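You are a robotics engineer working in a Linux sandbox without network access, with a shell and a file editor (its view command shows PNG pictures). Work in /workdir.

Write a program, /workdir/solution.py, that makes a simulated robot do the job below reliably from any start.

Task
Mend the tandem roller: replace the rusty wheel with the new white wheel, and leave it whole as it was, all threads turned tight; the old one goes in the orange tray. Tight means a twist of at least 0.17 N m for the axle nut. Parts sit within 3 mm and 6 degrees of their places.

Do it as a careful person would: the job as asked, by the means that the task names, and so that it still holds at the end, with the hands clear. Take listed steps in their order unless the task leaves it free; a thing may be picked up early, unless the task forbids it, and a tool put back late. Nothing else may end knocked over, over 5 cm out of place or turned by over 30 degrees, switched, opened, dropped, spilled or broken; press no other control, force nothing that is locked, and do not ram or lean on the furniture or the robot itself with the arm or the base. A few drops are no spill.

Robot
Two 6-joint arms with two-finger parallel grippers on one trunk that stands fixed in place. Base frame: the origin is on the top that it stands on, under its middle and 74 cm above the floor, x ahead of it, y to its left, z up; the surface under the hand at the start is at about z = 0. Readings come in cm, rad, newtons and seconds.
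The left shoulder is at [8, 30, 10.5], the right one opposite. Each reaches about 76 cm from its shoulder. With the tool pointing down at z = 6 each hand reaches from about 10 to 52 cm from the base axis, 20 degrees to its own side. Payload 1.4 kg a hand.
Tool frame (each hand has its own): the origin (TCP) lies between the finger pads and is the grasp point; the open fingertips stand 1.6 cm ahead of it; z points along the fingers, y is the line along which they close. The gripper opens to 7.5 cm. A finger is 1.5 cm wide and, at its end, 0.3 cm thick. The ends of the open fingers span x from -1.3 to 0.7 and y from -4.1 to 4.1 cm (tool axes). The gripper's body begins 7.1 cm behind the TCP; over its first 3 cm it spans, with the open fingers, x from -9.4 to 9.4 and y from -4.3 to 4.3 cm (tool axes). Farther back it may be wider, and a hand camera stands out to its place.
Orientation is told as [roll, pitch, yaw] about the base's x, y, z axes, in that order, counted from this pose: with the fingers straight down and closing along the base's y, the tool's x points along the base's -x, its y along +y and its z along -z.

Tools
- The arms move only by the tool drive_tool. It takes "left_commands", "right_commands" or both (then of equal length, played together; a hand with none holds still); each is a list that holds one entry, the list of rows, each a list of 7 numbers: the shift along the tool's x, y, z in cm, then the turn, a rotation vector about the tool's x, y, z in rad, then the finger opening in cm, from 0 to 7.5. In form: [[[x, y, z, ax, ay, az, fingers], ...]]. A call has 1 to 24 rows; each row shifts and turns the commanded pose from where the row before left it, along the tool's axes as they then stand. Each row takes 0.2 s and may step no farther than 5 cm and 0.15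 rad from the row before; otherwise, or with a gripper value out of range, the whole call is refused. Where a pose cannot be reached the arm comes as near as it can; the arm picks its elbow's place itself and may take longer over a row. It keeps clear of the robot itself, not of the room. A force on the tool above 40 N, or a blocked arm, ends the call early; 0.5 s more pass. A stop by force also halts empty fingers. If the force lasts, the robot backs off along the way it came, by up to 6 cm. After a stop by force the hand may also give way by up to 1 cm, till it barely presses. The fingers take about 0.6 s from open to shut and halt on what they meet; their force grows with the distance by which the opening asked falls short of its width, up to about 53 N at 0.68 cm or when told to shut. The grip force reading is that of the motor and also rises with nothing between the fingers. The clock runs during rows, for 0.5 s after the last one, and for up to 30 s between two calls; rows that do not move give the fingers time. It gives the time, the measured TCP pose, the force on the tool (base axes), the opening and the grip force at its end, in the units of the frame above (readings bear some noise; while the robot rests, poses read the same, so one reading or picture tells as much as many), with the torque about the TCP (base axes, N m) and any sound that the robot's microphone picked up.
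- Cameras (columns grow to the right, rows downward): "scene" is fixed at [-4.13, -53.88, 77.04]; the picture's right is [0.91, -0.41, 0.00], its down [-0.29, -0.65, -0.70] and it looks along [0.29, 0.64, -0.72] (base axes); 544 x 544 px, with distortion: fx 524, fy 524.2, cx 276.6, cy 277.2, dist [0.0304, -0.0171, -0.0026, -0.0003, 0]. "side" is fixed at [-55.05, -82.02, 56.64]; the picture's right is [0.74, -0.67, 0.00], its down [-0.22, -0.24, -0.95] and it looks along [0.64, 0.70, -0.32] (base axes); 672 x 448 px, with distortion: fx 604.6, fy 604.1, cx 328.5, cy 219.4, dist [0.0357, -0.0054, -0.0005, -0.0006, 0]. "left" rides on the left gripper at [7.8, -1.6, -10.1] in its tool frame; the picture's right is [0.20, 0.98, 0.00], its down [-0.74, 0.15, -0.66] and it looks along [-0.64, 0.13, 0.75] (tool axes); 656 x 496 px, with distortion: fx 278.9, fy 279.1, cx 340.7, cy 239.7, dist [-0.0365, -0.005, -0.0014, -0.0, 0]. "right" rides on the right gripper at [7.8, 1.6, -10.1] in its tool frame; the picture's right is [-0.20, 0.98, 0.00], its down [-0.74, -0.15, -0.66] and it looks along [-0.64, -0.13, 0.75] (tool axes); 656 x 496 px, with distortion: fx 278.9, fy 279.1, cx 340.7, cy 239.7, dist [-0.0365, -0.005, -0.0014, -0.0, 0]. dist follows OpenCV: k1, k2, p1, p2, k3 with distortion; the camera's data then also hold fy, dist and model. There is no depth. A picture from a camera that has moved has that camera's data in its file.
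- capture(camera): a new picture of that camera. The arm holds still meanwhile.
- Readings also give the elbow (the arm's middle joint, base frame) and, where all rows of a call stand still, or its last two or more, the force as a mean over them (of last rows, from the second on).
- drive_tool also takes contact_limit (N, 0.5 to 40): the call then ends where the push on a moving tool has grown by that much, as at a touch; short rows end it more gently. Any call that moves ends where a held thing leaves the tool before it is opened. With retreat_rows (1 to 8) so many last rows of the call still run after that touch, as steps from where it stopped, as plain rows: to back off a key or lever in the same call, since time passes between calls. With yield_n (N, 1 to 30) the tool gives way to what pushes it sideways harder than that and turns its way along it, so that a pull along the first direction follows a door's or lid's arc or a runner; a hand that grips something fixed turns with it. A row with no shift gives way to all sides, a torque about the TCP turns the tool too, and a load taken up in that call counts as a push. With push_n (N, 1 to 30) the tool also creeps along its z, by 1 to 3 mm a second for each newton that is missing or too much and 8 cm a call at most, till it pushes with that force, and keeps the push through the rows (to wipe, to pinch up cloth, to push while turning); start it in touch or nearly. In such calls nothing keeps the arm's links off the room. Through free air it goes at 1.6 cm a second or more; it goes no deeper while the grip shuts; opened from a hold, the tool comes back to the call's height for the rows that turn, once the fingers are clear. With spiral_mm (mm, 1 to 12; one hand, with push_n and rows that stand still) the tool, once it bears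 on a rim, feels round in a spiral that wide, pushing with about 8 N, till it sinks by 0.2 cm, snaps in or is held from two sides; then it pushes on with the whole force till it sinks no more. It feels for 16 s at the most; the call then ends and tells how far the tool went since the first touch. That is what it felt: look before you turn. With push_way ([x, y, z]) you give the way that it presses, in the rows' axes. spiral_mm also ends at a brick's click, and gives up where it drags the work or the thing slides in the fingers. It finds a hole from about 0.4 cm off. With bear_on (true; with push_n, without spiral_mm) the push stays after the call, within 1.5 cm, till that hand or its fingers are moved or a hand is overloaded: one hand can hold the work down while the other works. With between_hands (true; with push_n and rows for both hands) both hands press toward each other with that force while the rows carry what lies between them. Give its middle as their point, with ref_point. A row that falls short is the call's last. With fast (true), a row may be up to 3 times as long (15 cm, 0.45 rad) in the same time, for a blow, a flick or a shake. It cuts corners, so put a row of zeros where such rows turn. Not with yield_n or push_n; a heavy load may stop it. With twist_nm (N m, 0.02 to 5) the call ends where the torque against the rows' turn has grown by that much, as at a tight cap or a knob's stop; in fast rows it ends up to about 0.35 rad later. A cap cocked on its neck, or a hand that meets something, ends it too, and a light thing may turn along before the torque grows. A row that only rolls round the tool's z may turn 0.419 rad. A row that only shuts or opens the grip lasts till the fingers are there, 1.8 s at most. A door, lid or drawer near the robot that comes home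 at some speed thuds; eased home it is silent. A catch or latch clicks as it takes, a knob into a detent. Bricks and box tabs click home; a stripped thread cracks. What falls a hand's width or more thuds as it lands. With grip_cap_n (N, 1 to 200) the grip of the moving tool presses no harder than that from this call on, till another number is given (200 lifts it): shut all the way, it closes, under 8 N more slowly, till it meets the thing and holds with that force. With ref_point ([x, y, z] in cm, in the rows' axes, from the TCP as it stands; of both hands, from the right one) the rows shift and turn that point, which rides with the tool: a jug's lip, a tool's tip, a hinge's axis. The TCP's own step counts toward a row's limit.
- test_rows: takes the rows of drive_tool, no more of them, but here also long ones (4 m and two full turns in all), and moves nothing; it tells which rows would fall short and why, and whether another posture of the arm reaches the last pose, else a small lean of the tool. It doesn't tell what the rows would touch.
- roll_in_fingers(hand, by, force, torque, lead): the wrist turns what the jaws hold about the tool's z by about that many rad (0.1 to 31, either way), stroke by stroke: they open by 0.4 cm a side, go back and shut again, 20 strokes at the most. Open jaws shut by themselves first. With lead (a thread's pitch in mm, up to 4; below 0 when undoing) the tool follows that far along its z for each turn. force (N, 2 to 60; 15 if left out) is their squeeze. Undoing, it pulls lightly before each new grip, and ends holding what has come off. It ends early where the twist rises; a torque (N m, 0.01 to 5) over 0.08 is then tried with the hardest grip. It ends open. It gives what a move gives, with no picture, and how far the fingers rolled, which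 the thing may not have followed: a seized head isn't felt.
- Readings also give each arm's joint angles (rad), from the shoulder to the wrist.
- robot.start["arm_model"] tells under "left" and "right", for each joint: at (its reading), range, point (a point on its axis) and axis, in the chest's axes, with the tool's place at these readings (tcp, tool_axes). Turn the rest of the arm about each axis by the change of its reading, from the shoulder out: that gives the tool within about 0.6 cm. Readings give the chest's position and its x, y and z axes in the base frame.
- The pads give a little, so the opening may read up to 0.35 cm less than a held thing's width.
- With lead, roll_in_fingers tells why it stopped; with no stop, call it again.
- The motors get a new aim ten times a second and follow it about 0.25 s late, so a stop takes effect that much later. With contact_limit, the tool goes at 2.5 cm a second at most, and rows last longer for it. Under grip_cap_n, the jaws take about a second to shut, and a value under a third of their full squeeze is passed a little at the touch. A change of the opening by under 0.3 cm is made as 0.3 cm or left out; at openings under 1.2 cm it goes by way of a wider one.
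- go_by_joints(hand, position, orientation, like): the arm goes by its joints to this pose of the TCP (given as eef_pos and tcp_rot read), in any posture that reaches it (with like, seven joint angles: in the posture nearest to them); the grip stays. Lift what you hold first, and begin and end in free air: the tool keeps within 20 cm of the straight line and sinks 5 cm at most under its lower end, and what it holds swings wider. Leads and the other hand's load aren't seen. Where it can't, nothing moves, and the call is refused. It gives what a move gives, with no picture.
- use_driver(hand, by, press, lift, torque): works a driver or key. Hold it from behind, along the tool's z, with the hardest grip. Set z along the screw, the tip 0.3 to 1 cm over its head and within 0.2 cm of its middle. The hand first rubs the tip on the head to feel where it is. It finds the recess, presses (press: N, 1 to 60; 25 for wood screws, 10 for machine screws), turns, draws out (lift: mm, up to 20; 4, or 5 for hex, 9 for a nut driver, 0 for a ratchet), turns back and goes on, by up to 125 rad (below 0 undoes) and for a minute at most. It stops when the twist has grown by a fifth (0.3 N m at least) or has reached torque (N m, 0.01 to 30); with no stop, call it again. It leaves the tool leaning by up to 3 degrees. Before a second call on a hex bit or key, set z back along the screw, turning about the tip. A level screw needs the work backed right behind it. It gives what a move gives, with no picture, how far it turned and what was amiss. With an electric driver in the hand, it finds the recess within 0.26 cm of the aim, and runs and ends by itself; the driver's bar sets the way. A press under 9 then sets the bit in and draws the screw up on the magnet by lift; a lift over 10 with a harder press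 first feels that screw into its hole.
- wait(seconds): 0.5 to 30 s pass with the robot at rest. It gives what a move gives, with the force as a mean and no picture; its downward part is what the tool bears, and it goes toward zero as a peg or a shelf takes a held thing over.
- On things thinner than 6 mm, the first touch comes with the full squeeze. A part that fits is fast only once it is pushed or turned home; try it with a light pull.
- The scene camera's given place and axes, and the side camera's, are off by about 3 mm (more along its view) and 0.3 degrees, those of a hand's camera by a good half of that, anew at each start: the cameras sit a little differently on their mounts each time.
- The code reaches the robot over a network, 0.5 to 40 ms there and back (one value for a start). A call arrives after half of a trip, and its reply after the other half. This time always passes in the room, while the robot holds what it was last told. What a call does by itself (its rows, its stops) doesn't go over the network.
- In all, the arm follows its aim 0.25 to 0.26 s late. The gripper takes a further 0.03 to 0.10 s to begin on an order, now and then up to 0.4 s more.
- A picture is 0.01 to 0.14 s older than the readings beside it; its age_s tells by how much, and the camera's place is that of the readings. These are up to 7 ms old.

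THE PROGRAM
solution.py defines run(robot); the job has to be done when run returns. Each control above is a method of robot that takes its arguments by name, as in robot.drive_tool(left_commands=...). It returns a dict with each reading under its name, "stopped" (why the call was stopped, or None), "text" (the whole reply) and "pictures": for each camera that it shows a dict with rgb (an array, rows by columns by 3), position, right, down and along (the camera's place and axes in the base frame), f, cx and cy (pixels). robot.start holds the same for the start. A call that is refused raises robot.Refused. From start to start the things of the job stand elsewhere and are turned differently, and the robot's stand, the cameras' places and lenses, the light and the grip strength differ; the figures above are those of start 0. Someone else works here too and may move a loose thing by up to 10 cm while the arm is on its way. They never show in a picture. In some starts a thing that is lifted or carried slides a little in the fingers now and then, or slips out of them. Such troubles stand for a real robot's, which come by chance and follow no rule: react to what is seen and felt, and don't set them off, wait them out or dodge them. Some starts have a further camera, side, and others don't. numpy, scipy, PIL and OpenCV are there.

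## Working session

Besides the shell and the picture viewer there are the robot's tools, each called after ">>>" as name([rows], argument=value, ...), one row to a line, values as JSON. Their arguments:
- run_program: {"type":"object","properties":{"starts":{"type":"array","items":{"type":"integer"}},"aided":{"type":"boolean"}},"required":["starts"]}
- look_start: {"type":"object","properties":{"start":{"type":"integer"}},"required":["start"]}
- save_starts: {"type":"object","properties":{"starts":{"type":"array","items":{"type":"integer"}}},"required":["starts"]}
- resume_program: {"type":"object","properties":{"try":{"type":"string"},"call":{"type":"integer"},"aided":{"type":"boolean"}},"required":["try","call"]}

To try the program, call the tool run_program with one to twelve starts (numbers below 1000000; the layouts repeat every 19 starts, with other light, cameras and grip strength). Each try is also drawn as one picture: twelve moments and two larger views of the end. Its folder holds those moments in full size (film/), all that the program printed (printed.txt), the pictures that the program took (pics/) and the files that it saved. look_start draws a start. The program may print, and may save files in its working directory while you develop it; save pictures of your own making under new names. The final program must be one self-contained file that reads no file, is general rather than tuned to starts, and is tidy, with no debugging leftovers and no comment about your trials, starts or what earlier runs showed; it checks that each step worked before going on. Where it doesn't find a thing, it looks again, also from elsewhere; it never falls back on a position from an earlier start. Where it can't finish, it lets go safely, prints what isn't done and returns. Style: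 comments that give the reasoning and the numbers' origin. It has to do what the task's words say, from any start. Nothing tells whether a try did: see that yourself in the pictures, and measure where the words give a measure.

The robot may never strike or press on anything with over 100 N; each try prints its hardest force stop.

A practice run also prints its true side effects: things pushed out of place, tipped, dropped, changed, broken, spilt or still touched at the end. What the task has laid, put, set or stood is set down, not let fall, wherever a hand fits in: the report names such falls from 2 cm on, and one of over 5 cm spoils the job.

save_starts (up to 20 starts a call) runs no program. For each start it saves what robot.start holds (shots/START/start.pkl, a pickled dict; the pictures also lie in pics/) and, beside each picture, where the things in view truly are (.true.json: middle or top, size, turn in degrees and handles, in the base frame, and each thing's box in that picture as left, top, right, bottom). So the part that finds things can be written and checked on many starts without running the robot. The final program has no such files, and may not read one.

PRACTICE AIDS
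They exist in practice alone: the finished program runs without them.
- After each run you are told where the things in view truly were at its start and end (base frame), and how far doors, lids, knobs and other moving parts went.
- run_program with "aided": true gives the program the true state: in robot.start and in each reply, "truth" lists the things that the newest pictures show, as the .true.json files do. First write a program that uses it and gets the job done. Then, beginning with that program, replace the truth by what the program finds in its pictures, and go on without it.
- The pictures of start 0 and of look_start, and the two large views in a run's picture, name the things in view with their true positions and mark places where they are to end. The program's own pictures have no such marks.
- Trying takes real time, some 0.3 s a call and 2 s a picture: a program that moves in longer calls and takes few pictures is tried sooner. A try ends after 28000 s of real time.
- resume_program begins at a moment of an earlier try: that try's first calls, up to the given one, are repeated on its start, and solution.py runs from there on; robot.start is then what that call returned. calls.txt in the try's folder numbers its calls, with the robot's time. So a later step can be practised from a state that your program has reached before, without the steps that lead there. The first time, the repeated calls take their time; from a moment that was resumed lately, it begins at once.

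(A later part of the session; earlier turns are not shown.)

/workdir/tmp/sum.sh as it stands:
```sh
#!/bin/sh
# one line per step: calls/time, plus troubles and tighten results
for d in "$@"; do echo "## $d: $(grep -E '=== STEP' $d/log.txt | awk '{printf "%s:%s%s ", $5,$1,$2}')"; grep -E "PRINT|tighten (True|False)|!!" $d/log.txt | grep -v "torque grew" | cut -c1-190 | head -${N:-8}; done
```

>>> run_program(starts=[209,212,214,215,219,220,221,222,223,224,225,226], aided=true)

```text
start 209: the program ran to its end; ended at 351 s after 154 calls; force stops 0; side effects: none; picture: runs/036_start209/film.png
truly, at the start (base frame, cm): white wheel middle [32.8, 4.6, 2.4], turned -90.0 degrees; white wheel middle [18.0, 23.2, 0.8], turned -49.0 degrees; side plate middle [33.5, 1.0, 4.1], turned -90.0 degrees; axle nut middle [32.8, 4.6, 4.2], turned -90.0 degrees; axle nut middle [32.8, -2.6, 4.2], turned -90.0 degrees; rusty wheel middle [32.8, -2.6, 2.4], turned -90.0 degrees; orange tray top [32.8, -22.5, 0.4], turned -90.0 degrees; orange tray middle [32.8, -22.5, 1.5], turned -90.0 degrees; plate gasket middle [35.8, -43.5, 2.0], turned 0.0 degrees; parts board middle [33.8, -46.5, 0.9], turned -90.0 degrees; plate nut middle [22.0, -40.7, 1.5], turned -90.0 degrees; backplate middle [35.8, -50.7, 2.1], turned 0.0 degrees; plate nut middle [22.0, -46.3, 1.5], turned -90.0 degrees; leaflet middle [59.7, 1.9, 13.3], turned -90.0 degrees; door offcut middle [37.8, -69.0, 3.2], turned -90.0 degrees; leaflet middle [58.9, -69.0, 13.3], turned -90.0 degrees
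truly, at the end (base frame, cm): white wheel middle [32.8, 4.6, 2.4], turned -90.0 degrees; white wheel middle [18.0, 23.2, 0.8], turned -49.0 degrees; side plate middle [28.2, 2.1, 2.0], turned -90.0 degrees; axle nut middle [23.8, 5.4, 0.7], turned -34.0 degrees; axle nut middle [23.7, -8.5, 0.7], turned -11.0 degrees; rusty wheel middle [32.8, -2.6, 2.4], turned -90.0 degrees; orange tray top [32.8, -22.5, 0.4], turned -90.0 degrees; orange tray middle [32.8, -22.5, 1.5], turned -90.0 degrees; plate gasket middle [35.8, -43.5, 2.0], turned 0.0 degrees; parts board middle [33.8, -46.5, 0.9], turned -90.0 degrees; backplate middle [35.8, -50.7, 2.1], turned 0.0 degrees; plate nut middle [22.0, -40.7, 1.5], turned -90.0 degrees; plate nut middle [22.0, -46.3, 1.5], turned -90.0 degrees; thumb turn middle [22.0, -52.1, 1.9], turned -90.0 degrees; leaflet middle [59.7, 1.9, 13.3], turned -90.0 degrees; door offcut middle [37.8, -69.0, 3.2], turned -90.0 degrees
FAILED lift the side plate off Trouble('there is no free place for the side plate')

start 212: the program ran to its end; ended at 833 s after 418 calls; force stops 0; side effects: none; picture: runs/036_start212/film.png
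truly, at the start (base frame, cm): white wheel middle [32.8, 4.6, 2.4], turned -90.0 degrees; white wheel middle [13.1, 2.0, 0.8], turned 92.0 degrees; side plate middle [33.5, 1.0, 4.1], turned -90.0 degrees; axle nut middle [32.8, 4.6, 4.2], turned -90.0 degrees; axle nut middle [32.8, -2.6, 4.2], turned -90.0 degrees; rusty wheel middle [32.8, -2.6, 2.4], turned -90.0 degrees; orange tray top [32.8, -22.5, 0.4], turned -90.0 degrees; orange tray middle [32.8, -22.5, 1.5], turned -90.0 degrees; plate gasket middle [35.8, -43.5, 2.0], turned 0.0 degrees; parts board middle [33.8, -46.5, 0.9], turned -90.0 degrees; plate nut middle [22.0, -40.7, 1.5], turned -90.0 degrees; backplate middle [35.8, -50.7, 2.1], turned 0.0 degrees; leaflet middle [54.3, 7.4, 13.3], turned -85.0 degrees; plate nut middle [22.0, -46.3, 1.5], turned -90.0 degrees; thumb turn middle [22.0, -52.1, 1.9], turned -90.0 degrees; door offcut middle [37.8, -69.0, 3.2], turned -90.0 degrees
truly, at the end (base frame, cm): white wheel middle [32.8, 4.6, 2.4], turned -90.0 degrees; white wheel middle [32.8, -2.6, 2.4], turned -44.0 degrees; side plate middle [33.6, 0.9, 4.1], turned -90.0 degrees; axle nut middle [32.8, -2.6, 4.2], turned -99.0 degrees; axle nut middle [32.8, 4.6, 4.2], turned 53.0 degrees; rusty wheel middle [32.8, -22.6, 1.2], turned -15.0 degrees; orange tray top [32.8, -22.5, 0.4], turned -90.0 degrees; orange tray middle [32.8, -22.5, 1.5], turned -90.0 degrees; plate gasket middle [35.8, -43.5, 2.0], turned 0.0 degrees; parts board middle [33.8, -46.5, 0.9], turned -90.0 degrees; backplate middle [35.8, -50.7, 2.1], turned 0.0 degrees; plate nut middle [22.0, -40.7, 1.5], turned -90.0 degrees; leaflet middle [54.3, 7.4, 13.3], turned -85.0 degrees; plate nut middle [22.0, -46.3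, 1.5], turned -90.0 degrees; thumb turn middle [22.0, -52.1, 1.9], turned -90.0 degrees; door offcut middle [37.8, -69.0, 3.2], turned -90.0 degrees
done

start 214: the program ran to its end; ended at 698 s after 343 calls; force stops 0; side effects: none; picture: runs/036_start214/film.png
truly, at the start (base frame, cm): white wheel middle [27.8, 4.6, 2.4], turned -90.0 degrees; white wheel middle [35.9, 10.5, 0.8], turned 82.0 degrees; side plate middle [28.5, 1.0, 4.1], turned -90.0 degrees; axle nut middle [27.8, 4.6, 4.2], turned -90.0 degrees; axle nut middle [27.8, -2.6, 4.2], turned -90.0 degrees; rusty wheel middle [27.8, -2.6, 2.4], turned -90.0 degrees; orange tray top [27.8, -22.5, 0.4], turned -90.0 degrees; orange tray middle [27.8, -22.5, 1.5], turned -90.0 degrees; plate gasket middle [30.8, -43.5, 2.0], turned 0.0 degrees; parts board middle [28.8, -46.5, 0.9], turned -90.0 degrees; backplate middle [30.8, -50.7, 2.1], turned 0.0 degrees; plate nut middle [17.0, -40.7, 1.5], turned -90.0 degrees; leaflet middle [53.2, 2.9, 13.3], turned -89.0 degrees; plate nut middle [17.0, -46.3, 1.5], turned -90.0 degrees; thumb turn middle [17.0, -52.1, 1.9], turned -90.0 degrees; door offcut middle [32.8, -69.0, 3.2], turned -90.0 degrees
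truly, at the end (base frame, cm): white wheel middle [27.8, 4.6, 2.4], turned -90.0 degrees; white wheel middle [27.8, -2.5, 2.4], turned 8.0 degrees; side plate middle [28.5, 1.0, 4.1], turned -90.0 degrees; axle nut middle [27.8, 4.6, 4.2], turned -31.0 degrees; axle nut middle [27.8, -2.6, 4.2], turned 27.0 degrees; rusty wheel middle [28.0, -22.7, 1.2], turned -136.0 degrees; orange tray top [27.8, -22.5, 0.4], turned -90.0 degrees; orange tray middle [27.8, -22.5, 1.5], turned -90.0 degrees; plate gasket middle [30.8, -43.5, 2.0], turned 0.0 degrees; parts board middle [28.8, -46.5, 0.9], turned -90.0 degrees; backplate middle [30.8, -50.7, 2.1], turned 0.0 degrees; plate nut middle [17.0, -40.7, 1.5], turned -90.0 degrees; leaflet middle [53.2, 2.9, 13.3], turned -89.0 degrees; plate nut middle [17.0, -46.3, 1.5], turned -90.0 degrees; thumb turn middle [17.0, -52.1, 1.9], turned -90.0 degrees; door offcut middle [32.8, -69.0, 3.2], turned -90.0 degrees
done

start 215: the program ran to its end; ended at 782 s after 422 calls; force stops 0; side effects: none; picture: runs/036_start215/film.png
truly, at the start (base frame, cm): white wheel middle [32.8, 4.6, 2.4], turned -90.0 degrees; white wheel middle [21.1, 6.3, 0.8], turned -80.0 degrees; side plate middle [33.5, 1.0, 4.1], turned -90.0 degrees; axle nut middle [32.8, 4.6, 4.2], turned -90.0 degrees; axle nut middle [32.8, -2.6, 4.2], turned -90.0 degrees; rusty wheel middle [32.8, -2.6, 2.4], turned -90.0 degrees; orange tray top [32.8, -22.5, 0.4], turned -90.0 degrees; orange tray middle [32.8, -22.5, 1.5], turned -90.0 degrees; plate gasket middle [35.8, -43.5, 2.0], turned 0.0 degrees; leaflet middle [53.9, 11.8, 13.3], turned -77.0 degrees; parts board middle [33.8, -46.5, 0.9], turned -90.0 degrees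; plate nut middle [22.0, -40.7, 1.5], turned -90.0 degrees; backplate middle [35.8, -50.7, 2.1], turned 0.0 degrees; plate nut middle [22.0, -46.3, 1.5], turned -90.0 degrees; door offcut middle [37.8, -69.0, 3.2], turned -90.0 degrees; leaflet middle [58.9, -69.0, 13.3], turned -90.0 degrees
truly, at the end (base frame, cm): white wheel middle [32.8, 4.6, 2.4], turned -90.0 degrees; white wheel middle [32.8, -2.6, 2.4], turned -65.0 degrees; side plate middle [33.4, 1.0, 4.1], turned -90.0 degrees; axle nut middle [32.8, 4.6, 4.2], turned -45.0 degrees; axle nut middle [32.8, -2.6, 4.2], turned 28.0 degrees; rusty wheel middle [32.7, -22.6, 1.2], turned -150.0 degrees; orange tray top [32.8, -22.5, 0.4], turned -90.0 degrees; orange tray middle [32.8, -22.5, 1.5], turned -90.0 degrees; plate gasket middle [35.8, -43.5, 2.0], turned 0.0 degrees; leaflet middle [53.9, 11.8, 13.3], turned -77.0 degrees; parts board middle [33.8, -46.5, 0.9], turned -90.0 degrees; plate nut middle [22.0, -40.7, 1.5], turned -90.0 degrees; backplate middle [35.8, -50.7, 2.1], turned 0.0 degrees; plate nut middle [22.0, -46.3, 1.5], turned -90.0 degrees; door offcut middle [37.8, -69.0, 3.2], turned -90.0 degrees; leaflet middle [58.9, -69.0, 13.3], turned -90.0 degrees
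done

start 219: the program ran to its end; ended at 722 s after 368 calls; force stops 0; side effects: none; picture: runs/036_start219/film.png
truly, at the start (base frame, cm): white wheel middle [37.8, 9.6, 2.4], turned -90.0 degrees; white wheel middle [25.5, 11.7, 0.8], turned 63.0 degrees; side plate middle [38.5, 6.0, 4.1], turned -90.0 degrees; axle nut middle [37.8, 9.6, 4.2], turned -90.0 degrees; axle nut middle [37.8, 2.4, 4.2], turned -90.0 degrees; rusty wheel middle [37.8, 2.4, 2.4], turned -90.0 degrees; orange tray top [37.8, -17.5, 0.4], turned -90.0 degrees; plate gasket middle [40.8, -38.5, 2.0], turned 0.0 degrees; orange tray middle [37.8, -17.5, 1.5], turned -90.0 degrees; parts board middle [38.8, -41.5, 0.9], turned -90.0 degrees; plate nut middle [27.0, -35.7, 1.5], turned -90.0 degrees; backplate middle [40.8, -45.7, 2.1], turned 0.0 degrees; leaflet middle [56.1, 17.3, 13.3], turned -91.0 degrees; plate nut middle [27.0, -41.3, 1.5], turned -90.0 degrees; thumb turn middle [27.0, -47.1, 1.9], turned -90.0 degrees; door offcut middle [42.8, -64.0, 3.2], turned -90.0 degrees
truly, at the end (base frame, cm): white wheel middle [37.8, 9.6, 2.4], turned -90.0 degrees; white wheel middle [37.8, 2.4, 2.4], turned 2.0 degrees; side plate middle [38.5, 6.0, 4.1], turned -90.0 degrees; axle nut middle [37.8, 9.6, 4.2], turned -41.0 degrees; axle nut middle [37.8, 2.4, 4.2], turned -98.0 degrees; rusty wheel middle [37.7, -17.5, 1.2], turned 0.0 degrees; orange tray top [37.8, -17.5, 0.4], turned -90.0 degrees; plate gasket middle [40.8, -38.5, 2.0], turned 0.0 degrees; parts board middle [38.8, -41.5, 0.9], turned -90.0 degrees; plate nut middle [27.0, -35.7, 1.5], turned -90.0 degrees; orange tray middle [37.8, -17.5, 1.5], turned -90.0 degrees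; backplate middle [40.8, -45.7, 2.1], turned 0.0 degrees; plate nut middle [27.0, -41.3, 1.5], turned -90.0 degrees; leaflet middle [56.1, 17.3, 13.3], turned -91.0 degrees; thumb turn middle [27.0, -47.1, 1.9], turned -90.0 degrees; door offcut middle [42.8, -64.0, 3.2], turned -90.0 degrees
done

start 220: the program ran to its end; ended at 714 s after 356 calls; force stops 0; side effects: none; picture: runs/036_start220/film.png
truly, at the start (base frame, cm): white wheel middle [32.8, 14.6, 2.4], turned -90.0 degrees; white wheel middle [21.5, 8.7, 0.8], turned -63.0 degrees; side plate middle [33.5, 11.0, 4.1], turned -90.0 degrees; axle nut middle [32.8, 14.6, 4.2], turned -90.0 degrees; axle nut middle [32.8, 7.4, 4.2], turned -90.0 degrees; rusty wheel middle [32.8, 7.4, 2.4], turned -90.0 degrees; orange tray top [32.8, -12.5, 0.4], turned -90.0 degrees; plate gasket middle [35.8, -33.5, 2.0], turned 0.0 degrees; parts board middle [33.8, -36.5, 0.9], turned -90.0 degrees; backplate middle [35.8, -40.7, 2.1], turned 0.0 degrees; plate nut middle [22.0, -30.7, 1.5], turned -90.0 degrees; orange tray middle [32.8, -12.5, 1.5], turned -90.0 degrees; plate nut middle [22.0, -36.3, 1.5], turned -90.0 degrees; leaflet middle [55.9, 14.2, 13.3], turned -84.0 degrees; thumb turn middle [22.0, -42.1, 1.9], turned -90.0 degrees; door offcut middle [37.8, -59.0, 3.2], turned -90.0 degrees
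truly, at the end (base frame, cm): white wheel middle [32.8, 14.6, 2.4], turned -90.0 degrees; white wheel middle [32.9, 7.4, 2.4], turned -63.0 degrees; side plate middle [33.4, 10.9, 4.1], turned -90.0 degrees; axle nut middle [32.8, 14.6, 4.2], turned 145.0 degrees; axle nut middle [32.8, 7.4, 4.2], turned -19.0 degrees; rusty wheel middle [32.8, -12.5, 1.2], turned 0.0 degrees; orange tray top [32.8, -12.5, 0.4], turned -90.0 degrees; plate gasket middle [35.8, -33.5, 2.0], turned 0.0 degrees; parts board middle [33.8, -36.5, 0.9], turned -90.0 degrees; backplate middle [35.8, -40.7, 2.1], turned 0.0 degrees; plate nut middle [22.0, -30.7, 1.5], turned -90.0 degrees; leaflet middle [55.9, 14.2, 13.3], turned -84.0 degrees; orange tray middle [32.8, -12.5, 1.5], turned -90.0 degrees; plate nut middle [22.0, -36.3, 1.5], turned -90.0 degrees; thumb turn middle [22.0, -42.1, 1.9], turned -90.0 degrees; door offcut middle [37.8, -59.0, 3.2], turned -90.0 degrees
done

start 221: the program ran to its end; ended at 688 s after 357 calls; force stops 0; side effects: none; picture: runs/036_start221/film.png
truly, at the start (base frame, cm): white wheel middle [32.8, 14.6, 2.4], turned -90.0 degrees; white wheel middle [17.8, 8.9, 0.8], turned 7.0 degrees; side plate middle [33.5, 11.0, 4.1], turned -90.0 degrees; axle nut middle [32.8, 14.6, 4.2], turned -90.0 degrees; axle nut middle [32.8, 7.4, 4.2], turned -90.0 degrees; rusty wheel middle [32.8, 7.4, 2.4], turned -90.0 degrees; orange tray top [32.8, -12.5, 0.4], turned -90.0 degrees; plate gasket middle [35.8, -33.5, 2.0], turned 0.0 degrees; leaflet middle [52.4, 20.5, 13.3], turned -75.0 degrees; parts board middle [33.8, -36.5, 0.9], turned -90.0 degrees; backplate middle [35.8, -40.7, 2.1], turned 0.0 degrees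; plate nut middle [22.0, -30.7, 1.5], turned -90.0 degrees; orange tray middle [32.8, -12.5, 1.5], turned -90.0 degrees; door offcut middle [37.8, -59.0, 3.2], turned -90.0 degrees; leaflet middle [58.9, -59.0, 13.3], turned -90.0 degrees
truly, at the end (base frame, cm): white wheel middle [32.8, 14.6, 2.4], turned -90.0 degrees; white wheel middle [32.8, 7.4, 2.4], turned 7.0 degrees; side plate middle [33.5, 11.0, 4.1], turned -90.0 degrees; axle nut middle [32.8, 14.6, 4.2], turned -57.0 degrees; axle nut middle [32.8, 7.4, 4.2], turned -7.0 degrees; rusty wheel middle [32.8, -12.5, 1.2], turned 1.0 degrees; orange tray top [32.7, -12.5, 0.4], turned -89.0 degrees; plate gasket middle [35.8, -33.5, 2.0], turned 0.0 degrees; leaflet middle [52.4, 20.5, 13.3], turned -75.0 degrees; parts board middle [33.8, -36.5, 0.9], turned -90.0 degrees; backplate middle [35.8, -40.7, 2.1], turned 0.0 degrees; plate nut middle [22.0, -30.7, 1.5], turned -90.0 degrees; orange tray middle [32.7, -12.5, 1.5], turned -89.0 degrees; door offcut middle [37.8, -59.0, 3.2], turned -90.0 degrees; leaflet middle [58.9, -59.0, 13.3], turned -90.0 degrees
done

start 222: the program ran to its end; ended at 824 s after 392 calls; force stops 0; side effects: none; picture: runs/036_start222/film.png
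truly, at the start (base frame, cm): white wheel middle [27.8, 4.6, 2.4], turned -90.0 degrees; white wheel middle [19.9, 23.0, 0.8], turned -100.0 degrees; side plate middle [28.5, 1.0, 4.1], turned -90.0 degrees; axle nut middle [27.8, 4.6, 4.2], turned -90.0 degrees; axle nut middle [27.8, -2.6, 4.2], turned -90.0 degrees; rusty wheel middle [27.8, -2.6, 2.4], turned -90.0 degrees; orange tray top [27.8, -22.5, 0.4], turned -90.0 degrees; orange tray middle [27.8, -22.5, 1.5], turned -90.0 degrees; plate gasket middle [30.8, -43.5, 2.0], turned 0.0 degrees; parts board middle [28.8, -46.5, 0.9], turned -90.0 degrees; backplate middle [30.8, -50.7, 2.1], turned 0.0 degrees; plate nut middle [17.0, -40.7, 1.5], turned -90.0 degrees; plate nut middle [17.0, -46.3, 1.5], turned -90.0 degrees; leaflet middle [51.3, -0.5, 13.3], turned -92.0 degrees; thumb turn middle [17.0, -52.1, 1.9], turned -90.0 degrees; door offcut middle [32.8, -69.0, 3.2], turned -90.0 degrees
truly, at the end (base frame, cm): white wheel middle [27.8, 4.6, 2.4], turned -90.0 degrees; white wheel middle [27.8, -2.6, 2.4], turned -172.0 degrees; side plate middle [28.6, 0.9, 4.1], turned -90.0 degrees; axle nut middle [27.8, 4.6, 4.2], turned -34.0 degrees; axle nut middle [27.8, -2.6, 4.2], turned -52.0 degrees; rusty wheel middle [27.2, -22.8, 1.2], turned -135.0 degrees; orange tray top [27.8, -22.5, 0.4], turned -90.0 degrees; orange tray middle [27.8, -22.5, 1.5], turned -90.0 degrees; plate gasket middle [30.8, -43.5, 2.0], turned 0.0 degrees; parts board middle [28.8, -46.5, 0.9], turned -90.0 degrees; backplate middle [30.8, -50.7, 2.1], turned 0.0 degrees; plate nut middle [17.0, -40.7, 1.5], turned -90.0 degrees; plate nut middle [17.0, -46.3, 1.5], turned -90.0 degrees; leaflet middle [51.3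, -0.5, 13.3], turned -92.0 degrees; thumb turn middle [17.0, -52.1, 1.9], turned -90.0 degrees; door offcut middle [32.8, -69.0, 3.2], turned -90.0 degrees
done

start 223: the program ran to its end; ended at 997 s after 532 calls; force stops 0; side effects: none; picture: runs/036_start223/film.png
truly, at the start (base frame, cm): white wheel middle [27.8, 9.6, 2.4], turned -90.0 degrees; white wheel middle [22.0, 30.0, 0.8], turned -60.0 degrees; side plate middle [28.5, 6.0, 4.1], turned -90.0 degrees; axle nut middle [27.8, 9.6, 4.2], turned -90.0 degrees; axle nut middle [27.8, 2.4, 4.2], turned -90.0 degrees; rusty wheel middle [27.8, 2.4, 2.4], turned -90.0 degrees; orange tray top [27.8, -17.5, 0.4], turned -90.0 degrees; plate gasket middle [30.8, -38.5, 2.0], turned 0.0 degrees; parts board middle [28.8, -41.5, 0.9], turned -90.0 degrees; orange tray middle [27.8, -17.5, 1.5], turned -90.0 degrees; backplate middle [30.8, -45.7, 2.1], turned 0.0 degrees; plate nut middle [17.0, -35.7, 1.5], turned -90.0 degrees; leaflet middle [47.6, 3.3, 13.3], turned -90.0 degrees; door offcut middle [32.8, -64.0, 3.2], turned -90.0 degrees; leaflet middle [53.9, -64.0, 13.3], turned -90.0 degrees
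truly, at the end (base frame, cm): white wheel middle [27.8, 9.6, 2.4], turned -89.0 degrees; white wheel middle [27.8, 2.4, 2.4], turned -163.0 degrees; side plate middle [28.6, 6.1, 4.1], turned -90.0 degrees; axle nut middle [27.8, 2.4, 4.2], turned 142.0 degrees; axle nut middle [27.8, 9.6, 4.2], turned -15.0 degrees; rusty wheel middle [27.6, -17.3, 1.2], turned -135.0 degrees; orange tray top [27.6, -17.0, 0.4], turned -90.0 degrees; plate gasket middle [30.8, -38.5, 2.0], turned 0.0 degrees; parts board middle [28.8, -41.5, 0.9], turned -90.0 degrees; orange tray middle [27.6, -17.0, 1.5], turned -90.0 degrees; backplate middle [30.8, -45.7, 2.1], turned 0.0 degrees; plate nut middle [17.0, -35.7, 1.5], turned -90.0 degrees; leaflet middle [47.6, 3.3, 13.3], turned -90.0 degrees; door offcut middle [32.8, -64.0, 3.2], turned -90.0 degrees; leaflet middle [53.9, -64.0, 13.3], turned -90.0 degrees
done

start 224: the program ran to its end; ended at 1105 s after 556 calls; force stops 0; side effects: none; picture: runs/036_start224/film.png
truly, at the start (base frame, cm): white wheel middle [32.8, 4.6, 2.4], turned -90.0 degrees; white wheel middle [25.5, -7.5, 0.8], turned -108.0 degrees; side plate middle [33.5, 1.0, 4.1], turned -90.0 degrees; axle nut middle [32.8, 4.6, 4.2], turned -90.0 degrees; axle nut middle [32.8, -2.6, 4.2], turned -90.0 degrees; rusty wheel middle [32.8, -2.6, 2.4], turned -90.0 degrees; orange tray top [32.8, -22.5, 0.4], turned -90.0 degrees; orange tray middle [32.8, -22.5, 1.5], turned -90.0 degrees; plate gasket middle [35.8, -43.5, 2.0], turned 0.0 degrees; parts board middle [33.8, -46.5, 0.9], turned -90.0 degrees; plate nut middle [22.0, -40.7, 1.5], turned -90.0 degrees; backplate middle [35.8, -50.7, 2.1], turned 0.0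 degrees; leaflet middle [54.8, 9.5, 13.3], turned -89.0 degrees; door offcut middle [37.8, -69.0, 3.2], turned -90.0 degrees; leaflet middle [58.9, -69.0, 13.3], turned -90.0 degrees
truly, at the end (base frame, cm): white wheel middle [32.8, 4.6, 2.4], turned -89.0 degrees; white wheel middle [32.8, -2.6, 2.4], turned -47.0 degrees; side plate middle [33.5, 1.0, 4.1], turned -90.0 degrees; axle nut middle [32.8, 4.6, 4.2], turned -29.0 degrees; axle nut middle [32.8, -2.6, 4.2], turned 70.0 degrees; rusty wheel middle [32.7, -22.6, 1.2], turned -135.0 degrees; orange tray top [32.8, -22.5, 0.4], turned -90.0 degrees; orange tray middle [32.8, -22.5, 1.5], turned -90.0 degrees; plate gasket middle [35.8, -43.5, 2.0], turned 0.0 degrees; parts board middle [33.8, -46.5, 0.9], turned -90.0 degrees; backplate middle [35.8, -50.7, 2.1], turned 0.0 degrees; plate nut middle [22.0, -40.7, 1.5], turned -90.0 degrees; leaflet middle [54.8, 9.5, 13.3], turned -89.0 degrees; door offcut middle [37.8, -69.0, 3.2], turned -90.0 degrees; leaflet middle [58.9, -69.0, 13.3], turned -90.0 degrees
done

start 225: the program ran to its end; ended at 330 s after 156 calls; force stops 0; side effects: none; picture: runs/036_start225/film.png
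truly, at the start (base frame, cm): white wheel middle [27.8, 4.6, 2.4], turned -90.0 degrees; white wheel middle [11.0, 7.1, 0.8], turned -127.0 degrees; side plate middle [28.5, 1.0, 4.1], turned -90.0 degrees; axle nut middle [27.8, 4.6, 4.2], turned -90.0 degrees; axle nut middle [27.8, -2.6, 4.2], turned -90.0 degrees; rusty wheel middle [27.8, -2.6, 2.4], turned -90.0 degrees; orange tray top [27.8, -22.5, 0.4], turned -90.0 degrees; orange tray middle [27.8, -22.5, 1.5], turned -90.0 degrees; plate gasket middle [30.8, -43.5, 2.0], turned 0.0 degrees; parts board middle [28.8, -46.5, 0.9], turned -90.0 degrees; backplate middle [30.8, -50.7, 2.1], turned 0.0 degrees; plate nut middle [17.0, -40.7, 1.5], turned -90.0 degrees; plate nut middle [17.0, -46.3, 1.5], turned -90.0 degrees; leaflet middle [51.0, 0.0, 13.3], turned -91.0 degrees; thumb turn middle [17.0, -52.1, 1.9], turned -90.0 degrees; door offcut middle [32.8, -69.0, 3.2], turned -90.0 degrees
truly, at the end (base frame, cm): white wheel middle [27.8, 4.6, 2.4], turned -90.0 degrees; white wheel middle [11.0, 7.1, 0.8], turned -127.0 degrees; side plate middle [22.5, -2.5, 2.1], turned -90.0 degrees; axle nut middle [19.3, 4.7, 0.7], turned 10.0 degrees; axle nut middle [19.5, -2.1, 0.7], turned -16.0 degrees; rusty wheel middle [27.8, -2.6, 2.4], turned -90.0 degrees; orange tray top [27.8, -22.5, 0.4], turned -90.0 degrees; orange tray middle [27.8, -22.5, 1.5], turned -90.0 degrees; leaflet middle [51.0, 0.0, 13.3], turned -91.0 degrees; plate nut middle [17.0, -40.7, 1.5], turned -90.0 degrees; plate gasket middle [30.8, -43.5, 2.0], turned 0.0 degrees; plate nut middle [17.0, -46.3, 1.5], turned -90.0 degrees; parts board middle [28.8, -46.5, 0.9], turned -90.0 degrees
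FAILED lift the side plate off Trouble('there is no free place for the side plate')

start 226: the program ran to its end; ended at 437 s after 223 calls; force stops 0; side effects: none; picture: runs/036_start226/film.png
truly, at the start (base frame, cm): white wheel middle [37.8, 9.6, 2.4], turned -90.0 degrees; white wheel middle [21.5, 18.6, 0.8], turned 46.0 degrees; side plate middle [38.5, 6.0, 4.1], turned -90.0 degrees; axle nut middle [37.8, 9.6, 4.2], turned -90.0 degrees; axle nut middle [37.8, 2.4, 4.2], turned -90.0 degrees; rusty wheel middle [37.8, 2.4, 2.4], turned -90.0 degrees; orange tray top [37.8, -17.5, 0.4], turned -90.0 degrees; plate gasket middle [40.8, -38.5, 2.0], turned 0.0 degrees; orange tray middle [37.8, -17.5, 1.5], turned -90.0 degrees; parts board middle [38.8, -41.5, 0.9], turned -90.0 degrees; plate nut middle [27.0, -35.7, 1.5], turned -90.0 degrees; backplate middle [40.8, -45.7, 2.1], turned 0.0 degrees; plate nut middle [27.0, -41.3, 1.5], turned -90.0 degrees; thumb turn middle [27.0, -47.1, 1.9], turned -90.0 degrees; leaflet middle [62.1, 10.3, 13.3], turned -94.0 degrees; door offcut middle [42.8, -64.0, 3.2], turned -90.0 degrees
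truly, at the end (base frame, cm): white wheel middle [37.8, 9.6, 2.4], turned -90.0 degrees; white wheel middle [21.5, 18.6, 0.8], turned 46.0 degrees; side plate middle [31.1, 5.0, 1.5], turned -90.0 degrees; axle nut middle [28.0, 9.6, 0.7], turned -34.0 degrees; axle nut middle [28.7, 2.5, 0.8], turned -68.0 degrees; rusty wheel middle [37.8, 2.4, 2.4], turned -90.0 degrees; orange tray top [37.8, -17.5, 0.4], turned -90.0 degrees; orange tray middle [37.8, -17.5, 1.5], turned -90.0 degrees; leaflet middle [62.1, 10.3, 13.3], turned -94.0 degrees; plate nut middle [27.0, -35.7, 1.5], turned -90.0 degrees; plate gasket middle [40.8, -38.5, 2.0], turned 0.0 degrees
FAILED lift the side plate off Trouble('the side plate is not between the fingers')
```

```bash
cd /workdir && N=14 sh tmp/sum.sh runs/036_start* | cut -c1-150 | grep -v "tighten True"; awk -F'[][ ]' '$2>=140' runs/036_start209/log.txt | cut -c1-200 | head -40
```

```text
## runs/036_start209: 0:[20s] 1:[66s] 2:[66s] 3:[53124s] 4:[105252s] 
[125 270s] PRINT Trouble: DROPPED.
[136 299s] PRINT Trouble: the fingers do not fit round the side plate as it lies.
[140 307s] PRINT Trouble: there is no free place for the side plate.
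[144 318s] PRINT Trouble: there is no free place for the side plate.
[148 329s] PRINT Trouble: there is no free place for the side plate.
[152 340s] PRINT Trouble: there is no free place for the side plate.
[154 351s] PRINT FAILED lift the side plate off Trouble('there is no free place for the side plate')
## runs/036_start212: 0:[20s] 1:[66s] 2:[66s] 3:[52123s] 4:[102249s] 5:[141318s] 6:[142318s] 7:[164347s] 8:[194378s] 9:[275506s] 10:[339663s] 
[120 270s] PRINT Trouble: DROPPED.
[208 398s] PRINT Trouble: DROPPED.
[239 464s] PRINT Trouble: DROPPED.
[418 833s] PRINT done
## runs/036_start214: 0:[20s] 1:[66s] 2:[66s] 3:[48120s] 4:[101248s] 5:[133288s] 6:[137293s] 7:[157316s] 8:[188352s] 9:[227397s] 10:[283540s] 
[117 264s] PRINT Trouble: DROPPED.
[199 365s] PRINT Trouble: DROPPED.
[343 698s] PRINT done
## runs/036_start215: 0:[20s] 1:[65s] 2:[65s] 3:[55124s] 4:[115258s] 5:[162316s] 6:[163316s] 7:[183342s] 8:[215375s] 9:[286468s] 10:[353622s] 
[133 279s] PRINT Trouble: DROPPED.
[228 394s] PRINT Trouble: DROPPED.
[244 420s] PRINT Trouble: DROPPED.
[422 782s] PRINT done
## runs/036_start219: 0:[20s] 1:[65s] 2:[65s] 3:[68135s] 4:[113252s] 5:[155331s] 6:[156331s] 7:[175356s] 8:[208389s] 9:[234414s] 10:[302570s] 
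[130 269s] PRINT Trouble: DROPPED.
[368 722s] PRINT done
## runs/036_start220: 0:[20s] 1:[65s] 2:[65s] 3:[46110s] 4:[86223s] 5:[115262s] 6:[121270s] 7:[143298s] 8:[182343s] 9:[240421s] 10:[301568s] 
[103 240s] PRINT Trouble: DROPPED.
[202 377s] PRINT Trouble: DROPPED.
[356 714s] PRINT done
## runs/036_start221: 0:[20s] 1:[65s] 2:[65s] 3:[47117s] 4:[84226s] 5:[103244s] 6:[107250s] 7:[128278s] 8:[159308s] 9:[243409s] 10:[296546s] 
[173 324s] PRINT Trouble: DROPPED.
[192 354s] PRINT Trouble: the fingers met something on their way down.
[212 373s] PRINT Trouble: DROPPED.
[357 688s] PRINT done
## runs/036_start222: 0:[20s] 1:[66s] 2:[66s] 3:[50122s] 4:[94244s] 5:[121289s] 6:[122289s] 7:[144318s] 8:[177351s] 9:[266519s] 10:[327667s] 
[113 269s] PRINT Trouble: DROPPED.
[188 366s] PRINT Trouble: DROPPED.
[206 396s] PRINT Trouble: DROPPED.
[392 824s] PRINT done
## runs/036_start223: 0:[20s] 1:[66s] 2:[66s] 3:[52114s] 4:[89225s] 5:[119267s] 6:[120267s] 7:[141293s] 8:[172327s] 9:[379674s] 10:[442826s] 
[108 243s] PRINT Trouble: DROPPED.
[184 342s] PRINT Trouble: DROPPED.
[205 391s] PRINT Trouble: DROPPED.
[326 618s] PRINT Trouble: the side plate does not go on the stud.
[532 997s] PRINT done
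## runs/036_start224: 0:[20s] 1:[66s] 2:[1320s] 3:[57140s] 4:[115269s] 5:[160345s] 6:[161345s] 7:[183373s] 8:[210399s] 9:[431795s] 10:[498952s] 
[133 292s] PRINT Trouble: DROPPED.
[221 412s] PRINT Trouble: DROPPED.
[280 530s] PRINT Trouble: the fingers do not fit round the side plate as it lies.
[376 725s] PRINT Trouble: DROPPED.
[556 1105s] PRINT done
## runs/036_start225: 0:[20s] 1:[66s] 2:[1111s] 3:[57127s] 4:[108253s] 
[127 276s] PRINT Trouble: DROPPED.
[138 304s] PRINT Trouble: the fingers do not fit round the side plate as it lies.
[142 312s] PRINT Trouble: there is no free place for the side plate.
[146 317s] PRINT Trouble: there is no free place for the side plate.
[150 321s] PRINT Trouble: there is no free place for the side plate.
[154 325s] PRINT Trouble: there is no free place for the side plate.
[156 330s] PRINT FAILED lift the side plate off Trouble('there is no free place for the side plate')
## runs/036_start226: 0:[20s] 1:[65s] 2:[65s] 3:[47119s] 4:[110248s] 
[127 264s] PRINT Trouble: DROPPED.
[151 317s] PRINT Trouble: the side plate is not between the fingers.
[167 348s] PRINT Trouble: the side plate is not between the fingers.
[187 377s] PRINT Trouble: the side plate is not between the fingers.
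[202 403s] PRINT Trouble: the side plate is not between the fingers.
[220 434s] PRINT Trouble: the side plate is not between the fingers.
[223 438s] PRINT FAILED lift the side plate off Trouble('the side plate is not between the fingers')
[140 307s] look left 93 0.67 corr [ 0.08  0.03 -0.01] [ 0.1 -0.1  0.1] at [-7.17  3.53  9.02] yaw -54 tilt 0.2 w 7.47
[140 307s] PRINT Trouble: there is no free place for the side plate.
[140 307s] RECOVER left None
[142 318s]    jaws 7.5 [-7.19  3.52  9.02] yaw -54 tilt 0.2 w 7.47 g 0.0 F [0.0, -0.7, -0.5] T -0.02
[143 318s] overview scene
[144 318s] look left 93 0.67 corr [ 0.04  0.02 -0.01] [0.  0.  0.2] at [-7.15  3.54  9.01] yaw -54 tilt 0.2 w 7.47
[144 318s] PRINT Trouble: there is no free place for the side plate.
[144 318s] RECOVER left None
[146 329s]    jaws 7.5 [-7.15  3.54  9.01] yaw -54 tilt 0.2 w 7.47 g 0.1 F [-0.2, 0.6, 0.7] T 0.0
[147 329s] overview scene
[148 329s] look left 92 0.67 corr [ 0.   -0.01  0.  ] [0. 0. 0.] at [-7.15  3.53  9.01] yaw -54 tilt 0.2 w 7.47
[148 329s] PRINT Trouble: there is no free place for the side plate.
[148 329s] RECOVER left None
[150 340s]    jaws 7.5 [-7.15  3.53  9.01] yaw -54 tilt 0.2 w 7.47 g 0.0 F [-0.3, -0.2, -1.0] T -0.06
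[151 340s] overview scene
[152 340s] look left 92 0.67 corr [-0.    0.    0.02] [-0.1 -0.  -0. ] at [-7.15  3.53  9.03] yaw -54 tilt 0.2 w 7.47
[152 340s] PRINT Trouble: there is no free place for the side plate.
[152 340s] RECOVER left None
[154 351s]    jaws 7.5 [-7.16  3.53  9.03] yaw -54 tilt 0.2 w 7.47 g 0.0 F [0.1, -0.3, 0.3] T -0.03
[154 351s] Traceback (most recent call last):
sol.Trouble: there is no free place for the side plate
[154 351s] PRINT FAILED lift the side plate off Trouble('there is no free place for the side plate')
[154 351s] cal [(array([ 0.06, -0.01,  0.06]), np.float64(0.975609756097561)), (array([-0.21, -0.1 ,  0.01]), np.float64(0.9512195121951219))] real 682s
```

```bash
cd /workdir && grep -n "STEP 4" runs/036_start226/log.txt; awk -F'[][ ]' '$2>=140 && $2<=200' runs/036_start226/log.txt | cut -c1-200 | head -90
```

```text
110:[110 248s] === STEP 4 lift the side plate off real 510s
[140 297s] look left 62 0.81 corr [ 0.02 -0.   -0.01] [-0.1 -0.  -0.1] at [-4.83 -0.87  5.29] yaw -90 tilt 0.1 w 2.22
[140 297s] spot side plate [-16.57  -2.4    0.  ]
[140 297s] go right [-6.69 -7.7  10.  ] 49 tilt 0
[140 297s] go left [ 2.18 23.07 11.45] 0 tilt 1
[141 300s]    travel [-4.83 -0.87  5.85] -> [-4.73 -0.95  5.91] yaw -90 tilt 0.2 w 2.22 g 0.1 F [-2.1, 2.1, -1.6] T 0.07
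[145 309s] look right 99 0.87 corr [-0.43  0.32 -0.24] [1.5 1.3 0.2] at [-7.12 -7.33  9.81] yaw 50 tilt 2.1 w 7.49
[145 309s] go right [-4.85 -0.9   3.55] 90 tilt 0
[147 312s] look right 79 0.8 corr [ 0.23 -0.15 -0.21] [0.1 0.1 0. ] at [-4.67 -0.86  5.72] yaw 90 tilt 0.4 w 2.18
[147 312s]    seen1 side plate 97 0.84 [-7.47 -1.1   1.56] tilt 1.3 yaw -0.2 0.86 true [-7.4 -1.   0. ] tilt 20 yaw -90.0
[147 312s]    seen77 side plate 97 0.84 [-7.47 -1.1   1.56] tilt 1.3 yaw -0.2 0.86 true [-7.4 -1.   0. ] tilt 20 yaw -90.0
[148 315s]    travel [-4.86 -1.11  5.72] -> [-4.98 -1.23  5.04] yaw 90 tilt 1.1 w 2.18 g 0.1 F [4.8, 6.5, 1.2] T 0.0
[149 316s]    travel [-4.86 -1.11  3.66] -> [-5.07 -1.21  3.24] yaw 90 tilt 1.0 w 2.18 g 0.1 F [5.2, 6.1, 0.2] T 0.05
[150 316s]    settle 0.56 calls 1
[151 317s]    jaws 0 [-4.94 -1.02  3.81] yaw 90 tilt 0.4 w 0.0 g 45.1 F [-2.1, -2.7, -2.4] T 0.01
[151 317s] PRINT Trouble: the side plate is not between the fingers.
[151 317s] RECOVER right side plate
[153 319s]    jaws 2.18 [-4.9  -1.02  3.77] yaw 90 tilt 0.4 w 2.18 g 0.0 F [-0.8, 0.2, 0.6] T 0.01
[154 320s]    travel [-4.9  -1.02  5.94] -> [-4.81 -0.95  6.18] yaw 90 tilt 0.4 w 2.18 g 0.1 F [-4.5, -7.1, -2.6] T 0.02
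[154 320s] go left [-9.63  1.07  9.  ] -46 tilt 0
[154 320s] go right [  2.22 -35.95  12.17] 0 tilt 1
[158 330s] look left 121 0.84 corr [-0.14 -0.03  0.08] [ 0.   0.1 -0.1] at [-9.81  1.1   8.84] yaw -46 tilt 0.4 w 7.49
[158 330s]    seen1 side plate 85 0.61 [-7.59 -0.98  1.26] tilt 0.9 yaw -0.6 0.83 true [-7.4 -1.   0. ] tilt 20 yaw -90.0
[158 330s]    seen77 side plate 85 0.61 [-7.59 -0.98  1.26] tilt 0.9 yaw -0.6 0.83 true [-7.4 -1.   0. ] tilt 20 yaw -90.0
[158 330s]    seen396 side plate 84 0.61 [-7.66 -0.98  1.38] tilt 1.5 yaw -0.8 0.83 true [-7.4 -1.   0. ] tilt 20 yaw -90.0
[158 330s] go left [-4.98 -1.01  3.36] -91 tilt 0
[160 340s] look left 61 0.78 corr [ 0.08  0.02 -0.04] [-0.1  0.   0.1] at [-5.   -0.93  5.52] yaw -90 tilt 0.0 w 2.22
[160 340s]    seen1 side plate 85 0.77 [-7.48 -0.85  1.45] tilt 0.1 yaw -0.3 0.9 true [-7.4 -1.   0. ] tilt 20 yaw -90.0
[160 340s]    seen77 side plate 85 0.77 [-7.48 -0.85  1.45] tilt 0.1 yaw -0.3 0.9 true [-7.4 -1.   0. ] tilt 20 yaw -90.0
[161 340s] overview scene
[162 340s] look left 64 0.82 corr [ 0.01 -0.   -0.01] [ 0.  0. -0.] at [-4.99 -0.93  5.51] yaw -90 tilt 0.1 w 2.22
[162 340s] spot side plate [-16.57  -2.4    0.  ]
[162 340s] go left [-4.87 -0.87  3.55] -90 tilt 0
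[163 342s]    travel [-4.99 -0.93  5.85] -> [-5.12 -0.8   5.71] yaw -90 tilt 0.6 w 2.22 g 0.0 F [-3.5, 4.4, -1.2] T 0.07
[165 343s] look left 62 0.79 corr [-0.12 -0.07 -0.03] [ 0.   0.2 -0.3] at [-4.93 -0.82  5.84] yaw -91 tilt 0.3 w 2.22
[165 343s]    seen1 side plate 88 0.77 [-7.46 -0.79  1.55] tilt 0.4 yaw -0.4 0.9 true [-7.4 -1.   0. ] tilt 20 yaw -90.0
[165 343s]    seen77 side plate 88 0.77 [-7.46 -0.79  1.55] tilt 0.4 yaw -0.4 0.9 true [-7.4 -1.   0. ] tilt 20 yaw -90.0
[166 347s]    travel [-4.85 -0.81  3.65] -> [-4.77 -0.76  3.57] yaw -90 tilt 0.5 w 2.22 g 0.0 F [-0.2, -0.4, 2.3] T -0.04
[167 348s]    jaws 0 [-4.88 -0.68  3.31] yaw -90 tilt 0.6 w 0.0 g 42.4 F [-0.5, -0.5, 1.6] T -0.03
[167 348s] PRINT Trouble: the side plate is not between the fingers.
[167 348s] RECOVER left side plate
[169 349s]    jaws 2.18 [-4.92 -0.7   3.33] yaw -90 tilt 0.6 w 2.18 g 0.1 F [-0.4, -0.8, 0.0] T 0.03
[170 351s]    travel [-4.92 -0.7   6.  ] -> [-5.   -0.72  5.87] yaw -90 tilt 0.8 w 2.18 g 0.0 F [0.3, -1.0, -1.0] T -0.05
[170 351s] go left [-9.66  1.31  9.  ] -45 tilt 0
[172 354s] look left 121 0.83 corr [-0.02 -0.09  0.06] [ 0.1 -0.2 -0.1] at [-9.84  1.38  9.09] yaw -46 tilt 0.3 w 7.49
[172 354s]    seen1 side plate 85 0.62 [-7.54 -0.95  1.17] tilt 0.6 yaw -0.4 0.83 true [-7.4 -1.   0. ] tilt 20 yaw -90.0
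[172 354s]    seen77 side plate 85 0.62 [-7.54 -0.95  1.17] tilt 0.6 yaw -0.4 0.83 true [-7.4 -1.   0. ] tilt 20 yaw -90.0
[172 354s]    NOT396 side plate 78 0.6 [-8.3  -0.83  2.16] tilt 18.9 yaw -3.1 0.96 true [-7.4 -1.   0. ] tilt 20 yaw -90.0
[172 354s] go left [-4.93 -0.97  3.27] -90 tilt 0
[174 363s] look left 64 0.81 corr [ 0.16  0.13 -0.05] [ 0.1 -0.1  0.5] at [-4.92 -0.79  5.33] yaw -90 tilt 0.2 w 2.18
[174 363s]    seen1 side plate 84 0.76 [-7.47 -0.89  1.45] tilt 0.1 yaw -0.4 0.88 true [-7.4 -1.   0. ] tilt 20 yaw -90.0
[174 363s]    seen77 side plate 84 0.76 [-7.47 -0.89  1.45] tilt 0.1 yaw -0.4 0.88 true [-7.4 -1.   0. ] tilt 20 yaw -90.0
[175 363s] overview scene
[176 363s] look left 69 0.87 corr [ 0.03  0.01 -0.01] [-0.1  0.  -0.1] at [-4.89 -0.78  5.32] yaw -90 tilt 0.1 w 2.18
[176 363s] spot side plate [-16.57  -2.4    0.  ]
[176 363s] go left [-4.86 -0.91  3.55] -90 tilt 0
[177 366s]    travel [-4.89 -0.78  5.85] -> [-5.05 -0.61  5.4 ] yaw -90 tilt 0.5 w 2.18 g 0.1 F [-1.9, 1.8, -1.8] T 0.05
[178 367s]    travel [-4.89 -0.78  6.15] -> [-4.94 -0.6   5.88] yaw -90 tilt 0.4 w 2.18 g 0.0 F [-0.2, 0.5, -2.9] T -0.07
[180 368s] look left 62 0.81 corr [-0.05  0.08  0.01] [0.1 0.1 0.1] at [-4.78 -0.93  5.81] yaw -90 tilt 0.5 w 2.18
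[180 368s]    seen1 side plate 92 0.77 [-7.44 -0.74  1.7 ] tilt 1.7 yaw -0.6 0.89 true [-7.4 -1.   0. ] tilt 20 yaw -90.0
[180 368s]    seen77 side plate 93 0.78 [-7.43  0.2   1.73] tilt 1.8 yaw -0.5 0.9 true [-7.4 -1.   0. ] tilt 20 yaw -90.0
[180 368s] go left [-4.82  0.17  3.83] -91 tilt 0
[181 371s]    travel [-4.78 -0.93  6.14] -> [-4.88 -0.82  5.86] yaw -90 tilt 0.2 w 2.18 g 0.0 F [-1.5, 1.9, -1.7] T 0.07
[183 372s] look left 81 0.85 corr [-0.09 -0.19  0.01] [-0.   0.1 -0.3] at [-5.02  0.19  5.95] yaw -91 tilt 0.4 w 2.18
[183 372s]    seen1 side plate 88 0.8 [-7.43  0.02  1.77] tilt 1.7 yaw -0.6 0.88 true [-7.4 -1.   0. ] tilt 20 yaw -90.0
[183 372s]    seen77 side plate 88 0.8 [-7.43  0.02  1.77] tilt 1.7 yaw -0.6 0.88 true [-7.4 -1.   0. ] tilt 20 yaw -90.0
[184 374s]    travel [-4.82 -0.01  5.95] -> [-4.87  0.05  5.93] yaw -91 tilt 0.1 w 2.18 g 0.1 F [-3.7, 3.5, -2.0] T 0.03
[185 376s]    travel [-4.82 -0.01  3.87] -> [-4.98  0.1   3.73] yaw -90 tilt 0.1 w 2.18 g 0.1 F [-0.5, -0.2, 2.2] T -0.03
[186 376s]    settle 0.88 calls 1
[187 377s]    jaws 0 [-4.98  0.01  3.8 ] yaw -90 tilt 0.1 w 0.0 g 45.4 F [-2.9, 3.2, -0.9] T -0.09
[187 377s] PRINT Trouble: the side plate is not between the fingers.
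[187 377s] RECOVER left side plate
[189 379s]    jaws 2.18 [-4.99  0.02  3.81] yaw -91 tilt 0.1 w 2.18 g 0.1 F [-1.1, 0.2, -0.2] T 0.01
[190 380s]    travel [-4.99  0.02  6.17] -> [-5.03  0.11  6.04] yaw -91 tilt 0.3 w 2.18 g 0.1 F [-0.9, 0.1, -2.2] T 0.02
[190 380s] go left [-9.73  2.13  9.  ] -44 tilt 0
[192 384s] look left 118 0.84 corr [-0.02 -0.04  0.05] [ 0.1 -0.1 -0.1] at [-9.89  2.24  9.14] yaw -45 tilt 0.3 w 7.49
[192 384s]    NOT1 side plate 75 0.55 [-7.55 -0.21  1.2 ] tilt 0.3 yaw -0.2 0.82 true [-7.4 -1.   0. ] tilt 20 yaw -90.0
[192 384s]    seen77 side plate 86 0.65 [-7.56 -0.98  1.22] tilt 0.7 yaw -0.4 0.83 true [-7.4 -1.   0. ] tilt 20 yaw -90.0
[192 384s]    seen396 side plate 79 0.6 [-8.03 -0.62  1.69] tilt 14.5 yaw -0.9 0.96 true [-7.4 -1.   0. ] tilt 20 yaw -90.0
[192 384s] go left [-4.95 -1.    3.32] -90 tilt 0
[194 394s] look left 55 0.71 corr [ 0.13  0.15 -0.04] [-0.2 -0.1  0.4] at [-4.83 -0.73  5.21] yaw -90 tilt 0.1 w 2.15
[194 394s]    seen1 side plate 90 0.8 [-7.47 -0.89  1.46] tilt 0.3 yaw -0.4 0.88 true [-7.4 -1.   0. ] tilt 20 yaw -90.0
[194 394s]    seen77 side plate 90 0.8 [-7.47 -0.89  1.46] tilt 0.3 yaw -0.4 0.88 true [-7.4 -1.   0. ] tilt 20 yaw -90.0
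[195 394s] overview scene
[196 394s] look left 61 0.78 corr [0.01 0.04 0.01] [-0.1  0.  -0.1] at [-4.82 -0.69  5.22] yaw -90 tilt 0.1 w 2.15
[196 394s] spot side plate [-16.57  -2.4    0.  ]
[196 394s] go left [-4.86 -0.91  3.56] -90 tilt 0
[197 397s]    travel [-4.82 -0.69  5.86] -> [-4.89 -0.69  5.72] yaw -90 tilt 0.2 w 2.15 g 0.1 F [-1.2, 0.7, -1.7] T 0.03
[199 398s] look left 64 0.81 corr [-0.01  0.01 -0.01] [0.  0.1 0.1] at [-4.88 -0.8   5.86] yaw -90 tilt 0.2 w 2.15
[199 398s]    seen1 side plate 86 0.75 [-7.48 -0.79  1.59] tilt 0.5 yaw -0.3 0.89 true [-7.4 -1.   0. ] tilt 20 yaw -90.0
[199 398s]    seen77 side plate 95 0.81 [-7.44 -0.49  1.79] tilt 1.7 yaw -0.5 0.9 true [-7.4 -1.   0. ] tilt 20 yaw -90.0
```

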